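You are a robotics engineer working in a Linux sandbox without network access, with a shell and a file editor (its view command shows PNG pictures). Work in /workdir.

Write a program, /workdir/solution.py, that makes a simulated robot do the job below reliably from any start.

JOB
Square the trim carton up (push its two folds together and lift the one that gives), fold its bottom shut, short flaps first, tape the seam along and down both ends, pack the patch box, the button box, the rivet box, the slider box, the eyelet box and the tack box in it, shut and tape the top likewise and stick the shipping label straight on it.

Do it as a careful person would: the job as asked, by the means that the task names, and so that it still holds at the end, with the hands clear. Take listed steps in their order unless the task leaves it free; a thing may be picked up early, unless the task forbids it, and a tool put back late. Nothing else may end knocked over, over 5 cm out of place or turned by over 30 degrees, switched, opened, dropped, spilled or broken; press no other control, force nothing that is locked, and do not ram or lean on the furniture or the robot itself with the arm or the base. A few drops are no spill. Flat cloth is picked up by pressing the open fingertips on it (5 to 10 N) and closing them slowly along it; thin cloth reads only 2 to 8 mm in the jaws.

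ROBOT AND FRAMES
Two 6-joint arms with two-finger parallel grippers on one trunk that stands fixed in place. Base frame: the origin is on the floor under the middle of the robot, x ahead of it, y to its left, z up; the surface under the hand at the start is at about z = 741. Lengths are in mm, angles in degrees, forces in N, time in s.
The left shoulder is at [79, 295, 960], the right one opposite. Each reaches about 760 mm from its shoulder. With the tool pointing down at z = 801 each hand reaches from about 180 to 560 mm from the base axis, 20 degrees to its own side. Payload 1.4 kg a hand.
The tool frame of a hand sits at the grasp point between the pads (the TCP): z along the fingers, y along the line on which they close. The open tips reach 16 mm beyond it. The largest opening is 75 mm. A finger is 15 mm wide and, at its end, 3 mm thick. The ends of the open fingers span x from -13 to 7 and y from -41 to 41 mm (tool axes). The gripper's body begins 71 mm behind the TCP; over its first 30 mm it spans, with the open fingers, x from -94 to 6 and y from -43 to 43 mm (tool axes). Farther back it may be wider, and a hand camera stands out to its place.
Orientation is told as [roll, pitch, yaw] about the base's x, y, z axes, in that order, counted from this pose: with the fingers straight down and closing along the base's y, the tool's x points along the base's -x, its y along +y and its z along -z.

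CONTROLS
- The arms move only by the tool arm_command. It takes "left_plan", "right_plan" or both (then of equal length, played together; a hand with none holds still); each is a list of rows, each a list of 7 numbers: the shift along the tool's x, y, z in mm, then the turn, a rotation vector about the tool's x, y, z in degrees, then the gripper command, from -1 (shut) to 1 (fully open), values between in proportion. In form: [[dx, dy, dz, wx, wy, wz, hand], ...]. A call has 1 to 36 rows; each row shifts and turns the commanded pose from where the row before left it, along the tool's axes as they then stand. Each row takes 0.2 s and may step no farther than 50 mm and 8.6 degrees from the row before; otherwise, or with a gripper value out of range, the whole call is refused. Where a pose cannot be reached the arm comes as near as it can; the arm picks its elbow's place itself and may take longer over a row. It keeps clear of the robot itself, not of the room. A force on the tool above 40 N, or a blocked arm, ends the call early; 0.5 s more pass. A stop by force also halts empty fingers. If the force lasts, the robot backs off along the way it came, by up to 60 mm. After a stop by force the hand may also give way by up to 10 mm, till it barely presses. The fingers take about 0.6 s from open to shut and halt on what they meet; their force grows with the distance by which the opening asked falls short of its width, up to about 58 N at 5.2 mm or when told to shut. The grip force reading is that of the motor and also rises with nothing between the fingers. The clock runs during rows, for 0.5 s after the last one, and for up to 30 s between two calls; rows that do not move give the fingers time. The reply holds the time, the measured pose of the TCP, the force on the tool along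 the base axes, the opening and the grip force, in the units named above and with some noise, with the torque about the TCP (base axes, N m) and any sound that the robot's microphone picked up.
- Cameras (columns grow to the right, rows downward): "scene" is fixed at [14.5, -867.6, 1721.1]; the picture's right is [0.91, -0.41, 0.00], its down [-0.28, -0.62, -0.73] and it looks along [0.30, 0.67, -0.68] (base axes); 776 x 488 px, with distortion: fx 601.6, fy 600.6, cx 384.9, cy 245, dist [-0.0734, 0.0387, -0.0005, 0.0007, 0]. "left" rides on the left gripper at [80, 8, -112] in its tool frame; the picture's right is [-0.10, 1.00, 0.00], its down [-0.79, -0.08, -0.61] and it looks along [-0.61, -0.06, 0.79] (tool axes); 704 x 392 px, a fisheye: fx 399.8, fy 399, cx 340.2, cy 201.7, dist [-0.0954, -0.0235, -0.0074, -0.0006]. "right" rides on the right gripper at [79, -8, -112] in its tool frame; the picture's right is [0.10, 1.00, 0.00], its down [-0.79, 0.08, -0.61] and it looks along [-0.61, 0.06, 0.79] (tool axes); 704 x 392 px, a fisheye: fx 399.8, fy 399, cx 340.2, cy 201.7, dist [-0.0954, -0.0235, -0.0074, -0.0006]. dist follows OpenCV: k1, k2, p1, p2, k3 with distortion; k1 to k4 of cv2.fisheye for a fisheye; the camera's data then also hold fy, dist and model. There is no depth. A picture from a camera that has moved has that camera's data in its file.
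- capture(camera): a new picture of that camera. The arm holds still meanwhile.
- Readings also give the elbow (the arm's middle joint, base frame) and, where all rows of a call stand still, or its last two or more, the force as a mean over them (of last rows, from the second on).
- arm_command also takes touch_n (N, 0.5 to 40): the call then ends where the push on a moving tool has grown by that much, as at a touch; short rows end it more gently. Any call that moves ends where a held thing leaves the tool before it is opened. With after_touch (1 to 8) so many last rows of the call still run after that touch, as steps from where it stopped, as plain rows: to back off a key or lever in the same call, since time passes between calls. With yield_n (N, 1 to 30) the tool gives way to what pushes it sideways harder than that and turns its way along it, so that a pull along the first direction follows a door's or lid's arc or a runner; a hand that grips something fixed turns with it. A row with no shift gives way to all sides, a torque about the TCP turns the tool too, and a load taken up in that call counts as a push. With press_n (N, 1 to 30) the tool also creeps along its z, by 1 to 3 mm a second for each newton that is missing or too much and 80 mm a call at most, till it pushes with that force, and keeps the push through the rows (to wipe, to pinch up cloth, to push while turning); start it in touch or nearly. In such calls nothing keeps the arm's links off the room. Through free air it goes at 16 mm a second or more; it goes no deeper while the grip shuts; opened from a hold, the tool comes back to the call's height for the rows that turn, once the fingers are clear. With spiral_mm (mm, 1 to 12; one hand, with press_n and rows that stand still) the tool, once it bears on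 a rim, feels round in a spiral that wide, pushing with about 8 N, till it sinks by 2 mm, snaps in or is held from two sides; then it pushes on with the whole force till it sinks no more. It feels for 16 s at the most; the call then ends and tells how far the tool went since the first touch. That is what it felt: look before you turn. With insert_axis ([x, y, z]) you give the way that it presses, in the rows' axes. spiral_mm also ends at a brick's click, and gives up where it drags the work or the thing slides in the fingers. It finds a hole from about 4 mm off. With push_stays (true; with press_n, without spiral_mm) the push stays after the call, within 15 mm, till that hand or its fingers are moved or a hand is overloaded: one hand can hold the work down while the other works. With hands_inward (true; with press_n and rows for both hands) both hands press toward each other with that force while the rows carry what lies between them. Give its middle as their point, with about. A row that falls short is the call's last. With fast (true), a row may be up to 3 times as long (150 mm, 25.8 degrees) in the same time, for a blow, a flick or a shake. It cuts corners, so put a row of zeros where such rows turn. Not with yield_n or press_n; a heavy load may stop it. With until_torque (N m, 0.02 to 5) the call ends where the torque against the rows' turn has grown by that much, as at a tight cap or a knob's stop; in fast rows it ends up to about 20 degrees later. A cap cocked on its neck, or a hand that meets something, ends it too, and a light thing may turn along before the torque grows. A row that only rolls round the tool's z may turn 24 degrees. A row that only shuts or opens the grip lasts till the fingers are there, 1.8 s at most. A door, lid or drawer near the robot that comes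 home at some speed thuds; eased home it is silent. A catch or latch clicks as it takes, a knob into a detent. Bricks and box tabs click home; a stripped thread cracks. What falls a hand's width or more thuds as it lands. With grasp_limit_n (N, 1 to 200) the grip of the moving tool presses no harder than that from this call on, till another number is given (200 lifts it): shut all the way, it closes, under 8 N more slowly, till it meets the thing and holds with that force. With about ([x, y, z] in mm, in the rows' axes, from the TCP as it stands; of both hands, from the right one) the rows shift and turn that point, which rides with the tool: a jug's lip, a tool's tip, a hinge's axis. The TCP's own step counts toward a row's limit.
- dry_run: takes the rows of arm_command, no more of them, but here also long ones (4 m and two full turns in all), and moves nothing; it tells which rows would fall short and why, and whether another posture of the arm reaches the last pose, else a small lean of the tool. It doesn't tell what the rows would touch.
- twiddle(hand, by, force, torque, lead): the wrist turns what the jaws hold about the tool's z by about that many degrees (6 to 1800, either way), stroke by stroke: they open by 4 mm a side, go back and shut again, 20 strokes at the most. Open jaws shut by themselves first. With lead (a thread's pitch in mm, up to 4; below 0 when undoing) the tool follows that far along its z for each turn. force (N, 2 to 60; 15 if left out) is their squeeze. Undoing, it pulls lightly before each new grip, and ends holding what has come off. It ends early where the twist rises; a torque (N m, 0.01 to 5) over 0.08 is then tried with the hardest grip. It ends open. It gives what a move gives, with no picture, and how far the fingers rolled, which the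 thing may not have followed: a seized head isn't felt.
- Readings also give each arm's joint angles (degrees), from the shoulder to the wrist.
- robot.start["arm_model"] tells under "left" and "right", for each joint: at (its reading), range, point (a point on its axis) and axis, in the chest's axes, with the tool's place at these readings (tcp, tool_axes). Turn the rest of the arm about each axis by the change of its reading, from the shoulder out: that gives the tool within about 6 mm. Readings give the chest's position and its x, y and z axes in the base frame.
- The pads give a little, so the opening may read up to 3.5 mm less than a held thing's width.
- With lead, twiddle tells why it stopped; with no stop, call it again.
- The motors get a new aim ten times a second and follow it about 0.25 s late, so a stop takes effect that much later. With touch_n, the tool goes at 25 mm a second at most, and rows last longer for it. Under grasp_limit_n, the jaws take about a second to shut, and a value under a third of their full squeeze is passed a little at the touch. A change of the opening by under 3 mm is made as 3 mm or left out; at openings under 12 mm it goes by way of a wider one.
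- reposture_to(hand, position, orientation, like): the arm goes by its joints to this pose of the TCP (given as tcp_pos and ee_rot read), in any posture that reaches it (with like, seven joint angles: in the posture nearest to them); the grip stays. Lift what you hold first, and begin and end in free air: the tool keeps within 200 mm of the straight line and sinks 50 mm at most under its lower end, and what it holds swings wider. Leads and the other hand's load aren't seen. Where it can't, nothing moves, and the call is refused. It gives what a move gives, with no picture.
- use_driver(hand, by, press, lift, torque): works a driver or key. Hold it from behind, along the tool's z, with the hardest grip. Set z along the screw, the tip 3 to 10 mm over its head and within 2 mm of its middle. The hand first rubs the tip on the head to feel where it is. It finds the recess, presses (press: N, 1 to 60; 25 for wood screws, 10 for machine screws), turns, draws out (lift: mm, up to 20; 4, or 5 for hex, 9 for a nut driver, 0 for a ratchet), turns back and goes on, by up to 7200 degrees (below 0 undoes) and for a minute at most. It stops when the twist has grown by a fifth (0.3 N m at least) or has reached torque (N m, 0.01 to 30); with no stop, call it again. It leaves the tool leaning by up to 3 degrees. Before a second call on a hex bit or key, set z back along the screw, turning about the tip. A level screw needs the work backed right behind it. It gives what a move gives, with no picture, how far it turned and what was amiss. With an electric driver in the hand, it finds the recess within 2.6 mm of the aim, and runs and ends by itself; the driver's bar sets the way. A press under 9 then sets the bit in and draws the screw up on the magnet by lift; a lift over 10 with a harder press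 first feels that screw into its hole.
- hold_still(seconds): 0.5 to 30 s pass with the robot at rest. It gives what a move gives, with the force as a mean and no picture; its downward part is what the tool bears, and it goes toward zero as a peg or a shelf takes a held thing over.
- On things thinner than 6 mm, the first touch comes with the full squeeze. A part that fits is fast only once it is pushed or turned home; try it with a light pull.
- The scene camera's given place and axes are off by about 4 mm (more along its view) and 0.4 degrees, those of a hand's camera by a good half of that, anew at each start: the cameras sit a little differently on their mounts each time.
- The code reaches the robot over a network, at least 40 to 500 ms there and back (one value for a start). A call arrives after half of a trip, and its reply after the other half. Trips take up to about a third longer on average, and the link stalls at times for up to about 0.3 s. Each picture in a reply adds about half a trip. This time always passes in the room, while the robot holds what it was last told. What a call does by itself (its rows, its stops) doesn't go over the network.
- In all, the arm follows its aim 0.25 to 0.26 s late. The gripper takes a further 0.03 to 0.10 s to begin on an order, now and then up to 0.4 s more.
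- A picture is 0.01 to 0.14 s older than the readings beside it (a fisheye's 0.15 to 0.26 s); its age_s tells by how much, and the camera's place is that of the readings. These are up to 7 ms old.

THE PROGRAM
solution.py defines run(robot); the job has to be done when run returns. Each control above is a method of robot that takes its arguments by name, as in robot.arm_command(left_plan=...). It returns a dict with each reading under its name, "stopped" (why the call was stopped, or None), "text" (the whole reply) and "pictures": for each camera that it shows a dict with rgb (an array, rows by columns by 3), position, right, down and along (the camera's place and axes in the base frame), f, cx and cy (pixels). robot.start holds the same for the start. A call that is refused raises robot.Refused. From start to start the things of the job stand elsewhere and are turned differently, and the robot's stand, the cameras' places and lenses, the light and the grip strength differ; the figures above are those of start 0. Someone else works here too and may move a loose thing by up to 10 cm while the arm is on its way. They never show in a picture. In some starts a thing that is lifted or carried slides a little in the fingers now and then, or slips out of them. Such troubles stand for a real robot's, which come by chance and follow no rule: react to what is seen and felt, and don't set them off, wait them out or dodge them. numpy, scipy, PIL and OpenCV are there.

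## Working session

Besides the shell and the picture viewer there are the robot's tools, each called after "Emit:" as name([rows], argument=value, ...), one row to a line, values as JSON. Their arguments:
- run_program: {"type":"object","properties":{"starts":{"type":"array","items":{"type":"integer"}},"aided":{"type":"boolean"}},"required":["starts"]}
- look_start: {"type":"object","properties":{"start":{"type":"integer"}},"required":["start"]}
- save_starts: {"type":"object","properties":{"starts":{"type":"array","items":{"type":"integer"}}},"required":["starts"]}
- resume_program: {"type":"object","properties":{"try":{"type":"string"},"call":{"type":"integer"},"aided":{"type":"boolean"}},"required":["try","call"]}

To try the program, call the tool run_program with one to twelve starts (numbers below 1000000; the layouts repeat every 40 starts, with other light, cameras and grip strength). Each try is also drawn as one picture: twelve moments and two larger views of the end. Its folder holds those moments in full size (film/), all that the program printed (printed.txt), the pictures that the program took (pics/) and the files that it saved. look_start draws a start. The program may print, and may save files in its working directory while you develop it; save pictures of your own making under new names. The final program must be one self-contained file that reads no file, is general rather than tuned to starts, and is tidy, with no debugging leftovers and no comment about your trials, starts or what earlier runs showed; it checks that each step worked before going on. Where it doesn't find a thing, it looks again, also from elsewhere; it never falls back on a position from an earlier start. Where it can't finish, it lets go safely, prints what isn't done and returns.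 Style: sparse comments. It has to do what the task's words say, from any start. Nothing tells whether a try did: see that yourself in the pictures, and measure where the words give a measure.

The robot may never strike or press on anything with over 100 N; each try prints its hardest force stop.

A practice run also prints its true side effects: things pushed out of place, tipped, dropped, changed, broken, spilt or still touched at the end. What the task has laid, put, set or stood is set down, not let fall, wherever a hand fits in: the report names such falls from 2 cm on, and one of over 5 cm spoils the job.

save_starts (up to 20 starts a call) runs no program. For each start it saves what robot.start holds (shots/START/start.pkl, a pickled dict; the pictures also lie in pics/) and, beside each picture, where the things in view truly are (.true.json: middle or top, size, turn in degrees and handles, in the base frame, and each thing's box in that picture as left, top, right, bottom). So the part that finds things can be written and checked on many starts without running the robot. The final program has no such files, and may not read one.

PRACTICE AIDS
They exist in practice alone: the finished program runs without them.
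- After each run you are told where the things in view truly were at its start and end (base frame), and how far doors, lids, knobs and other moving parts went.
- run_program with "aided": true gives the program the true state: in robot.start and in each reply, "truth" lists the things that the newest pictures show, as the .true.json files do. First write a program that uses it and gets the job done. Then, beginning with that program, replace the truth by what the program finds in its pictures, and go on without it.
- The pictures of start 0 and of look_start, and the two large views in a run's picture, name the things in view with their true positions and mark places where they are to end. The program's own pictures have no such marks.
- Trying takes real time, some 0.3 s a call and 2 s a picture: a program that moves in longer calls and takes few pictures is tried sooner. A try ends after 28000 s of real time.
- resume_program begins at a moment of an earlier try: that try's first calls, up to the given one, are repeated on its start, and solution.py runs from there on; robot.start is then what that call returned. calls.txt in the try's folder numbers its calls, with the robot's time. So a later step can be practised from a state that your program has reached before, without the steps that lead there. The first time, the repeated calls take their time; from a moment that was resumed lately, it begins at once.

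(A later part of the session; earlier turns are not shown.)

View /workdir/tmp/m.png

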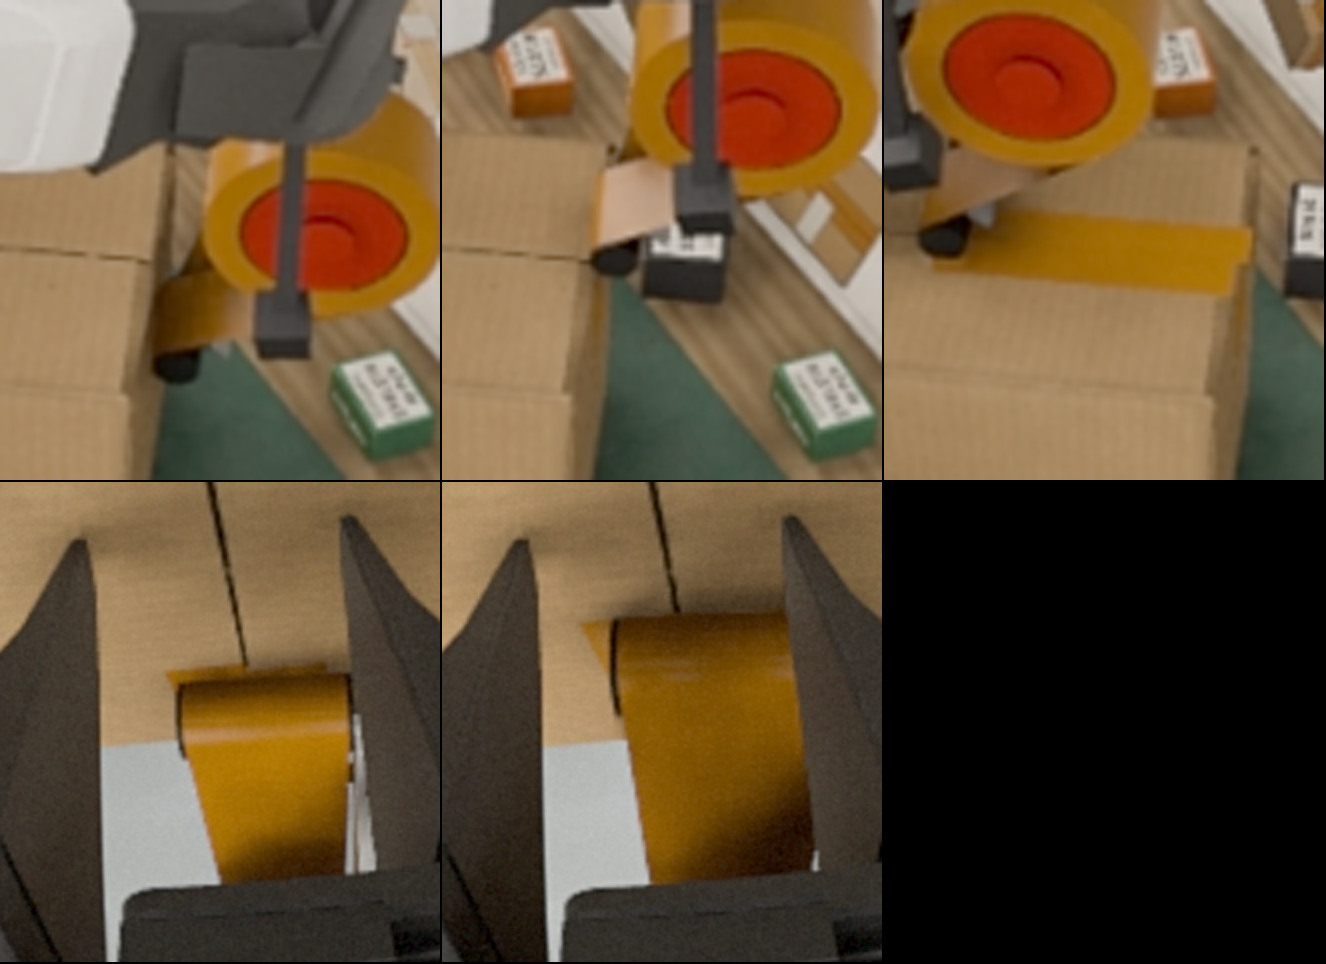

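```bash
cd /workdir && sed -i 's/ROLLER = V(169,-26,0)/ROLLER = V(173,-36,0)/' h1.py && cat h1.py > t1.py; cat >> t1.py <<'EOF'
def run(robot):
    a = mkarms(robot); r = a.robot
    C = stand(385,-49,55,flaps=(90,90,90,90,0,0,0,0)); expect(a, C)
    T = Taper(a, C, gun_grip(20))
    T.to(-10,12,8, fm=1,fz=-9)
    a.go(left=straddle(a,C,60,35,48,0,up=12)[0], step=12); shot(a,C)
    H,w = hinge(C,0)
    side = lambda F,off: pusher(a,"left",H,w,90,34,35,0,F*34,gam=30,off=off)[0]
    a.go(left=[straddle(a,C,50,35,0,0,up=20,n=52)[0], side(0,12), side(16,0)], step=12); shot(a,C)
    for d,f in ((30,15),(65,24),(95,33),(115,40)): T.to(d,12,f, fm=1,fz=-6)
    shot(a,C)
    T.to(128,9,44, fm=0.5,fz=-3); T.to(135,0,46, fm=-1,fz=-2); shot(a,C)
    T.to(135,-25,46, fm=-3,fz=-1); T.to(135,-52,46, fm=-3,fz=-1); shot(a,C)
    for f in (35,25,15,5):
        T.to(135,-52,f, fm=-3,fz=-1); shot(a,C)
    T.to(150,-70,5); T.to(175,-70,5); shot(a,C); T.to(185,40,15, step=15); shot(a,C)
    a.go(left=side(0,40), step=12); shot(a,C,"scene","left")
EOF
python3 mk.py t1.py 42 174 | cut -c1-150
```

```text
mock ok, 41 s (cpu 0)
! #175 r:load-carton2=-11 r:load-carton5=-14 r:load-carton6=-14 body/load=8 r:load-carton7=6
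! #176 finger/load=9
! #178 body/load=15
! #180 r:load-carton2=-12 r:load-carton5=-9 r:load-carton6=-14 r:load-carton4=-5
! #181 r:load-carton4=-6 r:load-carton5=-5 r:load-carton6=-8
! #182 r:load-carton4=-2 r:load-carton5=1 r:load-carton6=-2 r:load-carton1=2
! #183 r:load-carton1=-12 r:load-carton4=6 r:load-carton5=-1 r:load-carton6=2
! #185 r:load-carton1=-4 r:load-carton4=3 r:load-carton5=-1 r:load-carton6=3
! #186 r:load-carton1=-4 r:load-carton4=-8 r:load-carton5=-6 r:load-carton6=-7
! #188 r:load-carton1=-5 r:load-carton4=-10 r:load-carton5=-12 r:load-carton6=-12
! #189 r:load-carton4=-12 r:load-carton5=-9 r:load-carton6=-9 r:load-carton1=-8
! #191 r:load-carton1=-8 r:load-carton4=-14 r:load-carton5=-11 r:load-carton6=-13
! #193 r:load-carton1=2 r:load-carton4=-14 r:load-carton5=-14 r:load-carton6=-14
! #195 r:load-carton4=-12 r:load-carton5=-14 r:load-carton6=-14
! #197 r:load-carton4=-7 r:load-carton5=-13 r:load-carton6=-10
! #199 r:load-carton4=-2 r:load-carton5=-8 r:load-carton6=-8 r:load-carton1=-12
! #200 r:load-carton1=-4 r:load-carton4=0 r:load-carton5=-4 r:load-carton6=-8
! #202 r:load-carton6=7
```

Emit:
resume_program(try="042_start7", call=174, aided=true)

```text
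start 7: the program ran to its end; ended at 305 s after 32 calls; force stops 0; side effects: tc gun is still touched; picture: runs/043_start7/film.png
truly, at the start (base frame, mm): trim carton middle [406.0, -35.0, 743.0], turned -93.0 degrees; patch box middle [633.0, 15.0, 759.0], turned -124.0 degrees; trim carton inside top [361.0, -33.0, 829.0], turned -93.0 degrees; button box middle [359.0, 185.0, 757.0], turned 148.0 degrees; rivet box middle [633.0, 206.0, 755.0], turned -108.0 degrees; slider box middle [594.0, 301.0, 755.0], turned -48.0 degrees; eyelet box middle [635.0, -131.0, 754.0], turned 81.0 degrees; tack box middle [361.0, 346.0, 754.0], turned 72.0 degrees; shipping label middle [516.0, -414.0, 815.0], turned -85.0 degrees; trim carton front bottom flap middle [312.0, -30.0, 743.0], turned to 0.0 degrees (shut 90.0, open 0.0); trim carton left bottom flap middle [318.0, 5.0, 750.0], turned to 0.0 degrees (shut 90.0, open 0.0); trim carton left wall middle [408.0, 1.0, 750.0], turned to 2.0 degrees (shut 90.0, open 0.0); trim carton back bottom flap middle [305.0, -200.0, 753.0], turned to 0.0 degrees (shut 90.0, open 0.0); trim carton back wall middle [398.0, -204.0, 753.0], turned to 178.0 degrees (shut 90.0, open 0.0); trim carton right bottom flap middle [307.0, -235.0, 746.0], turned to -0.0 degrees (shut 90.0, open 0.0); trim carton right wall middle [397.0, -240.0, 746.0], turned to 2.0 degrees (shut 90.0, open 0.0)
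truly, at the end (base frame, mm): trim carton middle [332.0, -115.0, 877.0], turned -34.0 degrees; patch box middle [633.0, 15.0, 759.0], turned -124.0 degrees; trim carton inside top [381.0, -43.0, 922.0], turned -34.0 degrees; rivet box middle [633.0, 206.0, 755.0], turned -108.0 degrees; slider box middle [594.0, 301.0, 755.0], turned -48.0 degrees; eyelet box middle [635.0, -131.0, 754.0], turned 81.0 degrees; tack box middle [361.0, 346.0, 754.0], turned 72.0 degrees; shipping label middle [516.0, -414.0, 815.0], turned -85.0 degrees; trim carton back bottom flap middle [411.0, -11.0, 928.0], turned to 90.2 degrees (shut 90.0, open 0.0); red tape gun middle [225.0, 27.0, 1120.0], turned -21.0 degrees; trim carton back wall middle [436.0, 25.0, 877.0], turned to 92.2 degrees (shut 90.0, open 0.0); trim carton left bottom flap middle [318.0, -2.0, 924.0], turned to 90.0 degrees (shut 90.0, open 0.0); trim carton front bottom flap middle [357.0, -79.0, 928.0], turned to 90.3 degrees (shut 90.0, open 0.0); trim carton right bottom flap middle [450.0, -88.0, 924.0], turned to 90.0 degrees (shut 90.0, open 0.0); trim carton left wall middle [284.0, 24.0, 877.0], turned to 87.8 degrees (shut 90.0, open 0.0); trim carton right wall middle [484.0, -114.0, 877.0], turned to 87.8 degrees (shut 90.0, open 0.0)
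truly, parts that move: trim carton front bottom flap turns from 90 (shut) to 0 (open) degrees: 0 at the start, 0 to 90.3 on the way, 90.3 at the end; trim carton left bottom flap turns from 90 (shut) to 0 (open) degrees: 0 at the start, 0 to 90.1 on the way, 90 at the end; trim carton left wall turns from 90 (shut) to 0 (open) degrees: 2 at the start, 2 to 87.8 on the way, 87.8 at the end; trim carton back bottom flap turns from 90 (shut) to 0 (open) degrees: 0 at the start, 0 to 90.2 on the way, 90.2 at the end; trim carton back wall turns from 90 (shut) to 0 (open) degrees: 178 at the start, 92.2 to 178 on the way, 92.2 at the end; trim carton right bottom flap turns from 90 (shut) to 0 (open) degrees: -0 at the start, -0 to 90.4 on the way, 90 at the end; trim carton right wall turns from 90 (shut) to 0 (open) degrees: 2 at the start, 2 to 87.8 on the way, 87.8 at the end; trim carton back top flap turns from 90 (shut) to 0 (open) degrees: -0.6 at the start, -0.6 to -0.5 on the way, -0.5 at the end
```

```bash
cd /workdir && ./last.sh; python3 vw.py 43 5 1.1 215,90,455,360 1,2,3,4,5,7,8,9,10,12
```

```text
/workdir/runs/043_start7
#175 (-10, 12, 8) at 15,-1,14 phi 4 roll -1 F 0,0,-11 w 21.8 L -4,0,-21
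      #177 C 385,-49,877 yaw 55 e3 0,0,100 shear 88 flaps 90,90,90,90 | 0,0,0,0 e2
      #179 C 385,-49,877 yaw 55 e3 0,0,100 shear 88 flaps 90,90,90,90 | 0,0,0,0 e2
#180 (30, 12, 15) at 32,0,13 phi 14 roll -0 F 0,-1,-7 w 21.8 L -2,1,-16
#181 (65, 12, 24) at 68,3,13 phi 22 roll -0 F 0,-2,-8 w 21.8 L -2,0,-16
#182 (95, 12, 33) at 94,1,13 phi 32 roll -0 F 0,-1,-6 w 21.8 L -2,0,-16
#183 (115, 12, 40) at 114,-2,13 phi 39 roll -0 F 0,0,-6 w 21.8 L -2,1,-16
      #184 C 386,-49,877 yaw 55 e3 0,0,100 shear 88 flaps 90,90,90,90 | -1,0,0,0 e2
#185 (128, 9, 44) at 140,-1,-3 phi 41 roll 1 F 0,0,-1 w 21.8 L -2,1,-16
#186 (135, 0, 46) at 133,2,-3 phi 45 roll 0 F -1,0,0 w 21.8 L -2,0,-16
      #187 C 385,-49,877 yaw 55 e3 0,0,100 shear 88 flaps 90,90,90,90 | 0,0,0,0 e2
#188 (135, -25, 46) at 135,-2,-22 phi 45 roll -1 F -3,0,-1 w 21.8 L -2,0,-16
#189 (135, -52, 46) at 136,-1,-49 phi 45 roll -0 F -3,-1,-1 w 21.8 L -2,0,-16
      #190 C 385,-49,877 yaw 55 e3 0,0,100 shear 88 flaps 90,90,90,90 | 0,0,0,0 e2
#191 (135, -52, 35) at 141,-1,-52 phi 34 roll -1 F -4,-2,-3 w 21.8 L -2,0,-16
      #192 C 386,-49,877 yaw 55 e3 0,0,100 shear 88 flaps 90,90,90,90 | -1,0,0,0 e2
#193 (135, -52, 25) at 146,-9,-45 phi 24 roll -2 F -4,-1,-3 w 21.8 L -2,0,-16
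      #194 C 386,-49,877 yaw 55 e3 0,0,100 shear 88 flaps 90,90,90,90 | 0,0,0,0 e2
#195 (135, -52, 15) at 150,-13,-34 phi 13 roll -4 F -4,-1,-4 w 21.8 L -2,0,-16
      #196 C 386,-49,877 yaw 55 e3 0,0,100 shear 88 flaps 90,90,90,90 | 0,0,0,0 e2
#197 (135, -52, 5) at 153,-14,-26 phi 3 roll -5 F -4,0,-4 w 21.8 L -2,0,-16
      #198 C 386,-49,877 yaw 55 e3 0,0,100 shear 88 flaps 90,90,90,90 | 0,0,0,0 e2
#199 (150, -70, 5) at 166,-11,-34 phi 2 roll -7 F -1,-2,-6 w 21.8 L -2,0,-16
#200 (175, -70, 5) at 182,4,-45 phi 3 roll -5 F 0,-2,-5 w 21.8 L -2,0,-16
      #201 C 386,-49,877 yaw 55 e3 0,0,100 shear 88 flaps 90,90,90,90 | 0,0,0,0 e2
#202 (185, 40, 15) at 185,22,44 phi 14 roll -1 F 0,0,-1 w 21.8 L -2,0,-16
      #203 C 385,-49,877 yaw 55 e3 0,0,100 shear 88 flaps 90,90,90,90 | 0,0,0,0 e2
      #205 C 384,-45,877 yaw 55 e3 0,0,100 shear 88 flaps 90,90,90,90 | 0,0,0,0 e2
      #206 C 384,-45,877 yaw 55 e3 0,0,100 shear 88 flaps 90,90,90,90 | 0,0,0,0 e2
```

View /workdir/tmp/m.png

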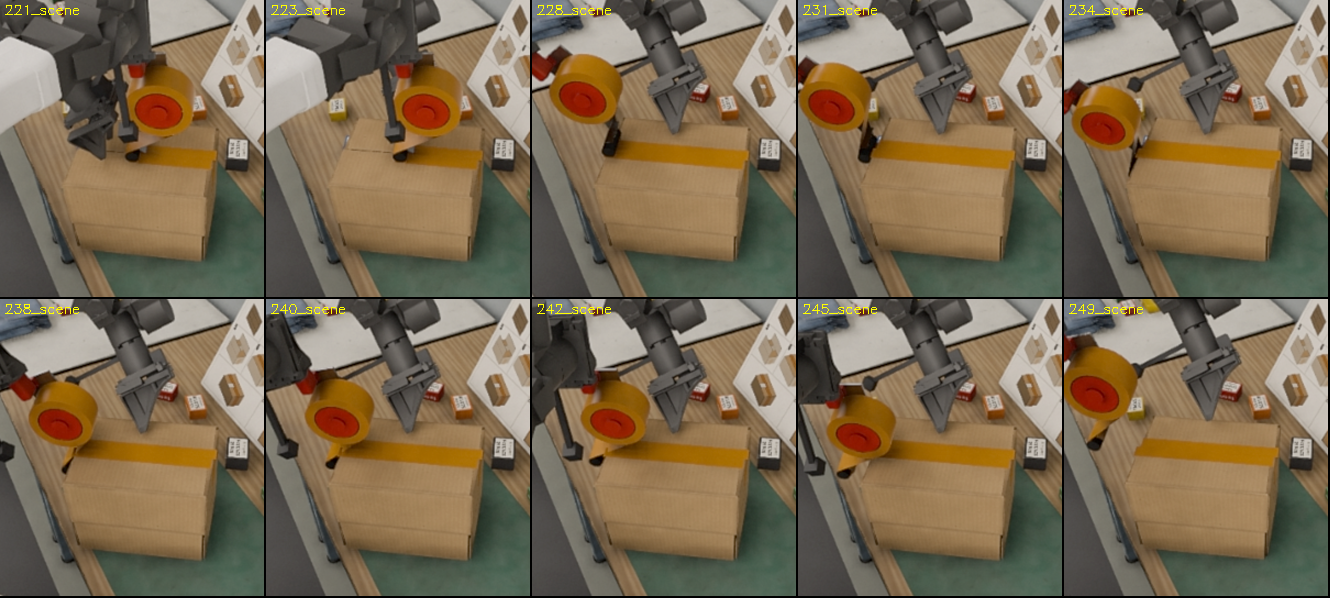

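```bash
cd /workdir && ls runs/043_start7 | head; tail -5 runs/043_start7/calls.txt | cut -c1-200; python3 - <<'EOF'
s=open('devlib.py').read()
s=s.replace('''if out.get("sound"): print("  SOUND #%d" % self.n, out["sound"])''','''for k in out:
                if k not in KNOWN and not k.startswith(SIDES): print("  KEY #%d" % self.n, k, str(out[k])[:200])
            for l in str(out.get("text", "")).splitlines():
                if any(x in l.lower() for x in ("sound", "heard", "micro")): print("  TEXT #%d" % self.n, l[:200])''')
s=s.replace('class Rec:','KNOWN = ("stopped","text","pictures","truth","time_s","chest position","chest axes")\nclass Rec:')
open('devlib.py','w').write(s)
EOF
cat >> h1.py <<'EOF'
def look_pose(a, s, at, eye, spin=0):
    """hand pose whose camera sits at eye and has 'at' in the upper part of its picture"""
    z = unit(at-eye); best = None
    for sp in range(0, 360, 15):
        R = turn(z, sp) @ axes(z, -EZ if abs(z[2]) < .95 else -EX) @ turn(EY, 22)
        q = a.solve(s, eye - R@V(80, 8*SIGN[s], -112), R)
        if q is None: continue
        sc = min(a.kin[s].margin(q), 25) + min(a.clearance({s: q, OTHER[s]: a.aim(OTHER[s])}, [s]), 40)
        if best is None or sc > best[0]: best = (sc, q)
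    return best[1]
EOF
cat h1.py > t1.py; cat >> t1.py <<'EOF'
def run(robot):
    a = mkarms(robot); r = a.robot
    C = stand(384,-45,55,flaps=(90,90,90,90,0,0,0,0)); expect(a, C)
    put_gun(a, *r.mem["gun"], gun_grip(20)); gun_seen(a)
    a.jaws("left", 1); a.jaws("right", 1)
    m = C.R[:,0]
    a.travel(left=look_pose(a,"left",C.centre+m*122, C.centre+m*250+V(70,60,160))); shot(a,C,"left")
    a.travel(left=REST)
    a.travel(right=look_pose(a,"right",C.centre-m*122, C.centre-m*215+V(-110,-120,150))); shot(a,C,"right")
EOF
python3 mk.py t1.py 43 206 | cut -c1-150
```

```text
calls.txt
film
film.png
log.txt
pics
printed.txt
solution.py
state.txt
202 300.7 s arm_command
203 301.0 s capture
204 304.1 s arm_command
205 304.4 s capture
206 304.9 s capture
mock ok, 37 s (cpu 1)
! #209 r:finger-fixed0=6 r:load-fixed0=-1
! #210 r:finger-fixed0=3 r:load-fixed0=-3
! #211 r:finger-fixed0=3 r:load-fixed0=-3
```

Emit:
resume_program(try="043_start7", call=206, aided=true)

```text
start 7: the program ran to its end; ended at 346 s after 14 calls; force stops 0; side effects: none; picture: runs/044_start7/film.png
truly, at the start (base frame, mm): trim carton middle [406.0, -35.0, 743.0], turned -93.0 degrees; patch box middle [633.0, 15.0, 759.0], turned -124.0 degrees; trim carton inside top [361.0, -33.0, 829.0], turned -93.0 degrees; button box middle [359.0, 185.0, 757.0], turned 148.0 degrees; rivet box middle [633.0, 206.0, 755.0], turned -108.0 degrees; slider box middle [594.0, 301.0, 755.0], turned -48.0 degrees; eyelet box middle [635.0, -131.0, 754.0], turned 81.0 degrees; tack box middle [361.0, 346.0, 754.0], turned 72.0 degrees; shipping label middle [516.0, -414.0, 815.0], turned -85.0 degrees; trim carton front bottom flap middle [312.0, -30.0, 743.0], turned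 to 0.0 degrees (shut 90.0, open 0.0); trim carton left bottom flap middle [318.0, 5.0, 750.0], turned to 0.0 degrees (shut 90.0, open 0.0); trim carton left wall middle [408.0, 1.0, 750.0], turned to 2.0 degrees (shut 90.0, open 0.0); trim carton back bottom flap middle [305.0, -200.0, 753.0], turned to 0.0 degrees (shut 90.0, open 0.0); trim carton back wall middle [398.0, -204.0, 753.0], turned to 178.0 degrees (shut 90.0, open 0.0); trim carton right bottom flap middle [307.0, -235.0, 746.0], turned to -0.0 degrees (shut 90.0, open 0.0); trim carton right wall middle [397.0, -240.0, 746.0], turned to 2.0 degrees (shut 90.0, open 0.0)
truly, at the end (base frame, mm): trim carton middle [332.0, -115.0, 877.0], turned -34.0 degrees; patch box middle [633.0, 15.0, 759.0], turned -124.0 degrees; trim carton inside top [381.0, -43.0, 922.0], turned -34.0 degrees; button box middle [358.0, 188.0, 757.0], turned 149.0 degrees; rivet box middle [633.0, 206.0, 755.0], turned -108.0 degrees; eyelet box middle [635.0, -131.0, 754.0], turned 81.0 degrees; shipping label middle [516.0, -414.0, 815.0], turned -85.0 degrees; trim carton right bottom flap middle [450.0, -88.0, 924.0], turned to 90.0 degrees (shut 90.0, open 0.0); trim carton right wall middle [484.0, -114.0, 877.0], turned to 87.8 degrees (shut 90.0, open 0.0); trim carton front bottom flap middle [357.0, -79.0, 928.0], turned to 90.3 degrees (shut 90.0, open 0.0); trim carton back bottom flap middle [411.0, -11.0, 928.0], turned to 90.2 degrees (shut 90.0, open 0.0); trim carton right top flap middle [484.0, -114.0, 788.0], turned to 0.0 degrees (shut 90.0, open 0.0); trim carton back wall middle [436.0, 25.0, 877.0], turned to 92.2 degrees (shut 90.0, open 0.0); trim carton left bottom flap middle [318.0, -2.0,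 924.0], turned to 90.0 degrees (shut 90.0, open 0.0); trim carton front top flap middle [333.0, -114.0, 784.0], turned to 1.0 degrees (shut 90.0, open 0.0); trim carton back top flap middle [435.0, 25.0, 784.0], turned to 0.8 degrees (shut 90.0, open 0.0)
truly, parts that move: trim carton front bottom flap turns from 90 (shut) to 0 (open) degrees: 0 at the start, 0 to 90.3 on the way, 90.3 at the end; trim carton left bottom flap turns from 90 (shut) to 0 (open) degrees: 0 at the start, 0 to 90.1 on the way, 90 at the end; trim carton left wall turns from 90 (shut) to 0 (open) degrees: 2 at the start, 2 to 87.8 on the way, 87.8 at the end; trim carton back bottom flap turns from 90 (shut) to 0 (open) degrees: 0 at the start, 0 to 90.2 on the way, 90.2 at the end; trim carton back wall turns from 90 (shut) to 0 (open) degrees: 178 at the start, 92.2 to 178 on the way, 92.2 at the end; trim carton right bottom flap turns from 90 (shut) to 0 (open) degrees: -0 at the start, -0 to 90.4 on the way, 90 at the end; trim carton right wall turns from 90 (shut) to 0 (open) degrees: 2 at the start, 2 to 87.8 on the way, 87.8 at the end; trim carton back top flap turns from 90 (shut) to 0 (open) degrees: 0.8 at the start, 0.8 to 0.8 on the way, 0.8 at the end
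```

```bash
cd /workdir && ./last.sh; python3 vw.py 44 2 0.95 None -3,-2,-1
```

```text
/workdir/runs/044_start7
put r 331,-528,769 rpy 1,20,-120 lag -1,3,-6 F 1,1,-3 w 21.8 330,-525,763
  KEY #213 taken 
   gun ([346.0, -462.0, 769.0], 59.0, 0, [[313.0, -551.0, 769.0]])
  KEY #217 taken 
      #217 C 384,-45,877 yaw 56 e3 0,0,100 shear 88 flaps 90,90,90,90 | 1,0,0,0 e2
  KEY #220 taken 
      #220 C 384,-45,877 yaw 55 e3 0,0,100 shear 88 flaps 90,90,90,90 | 0,0,1,0 e2
```

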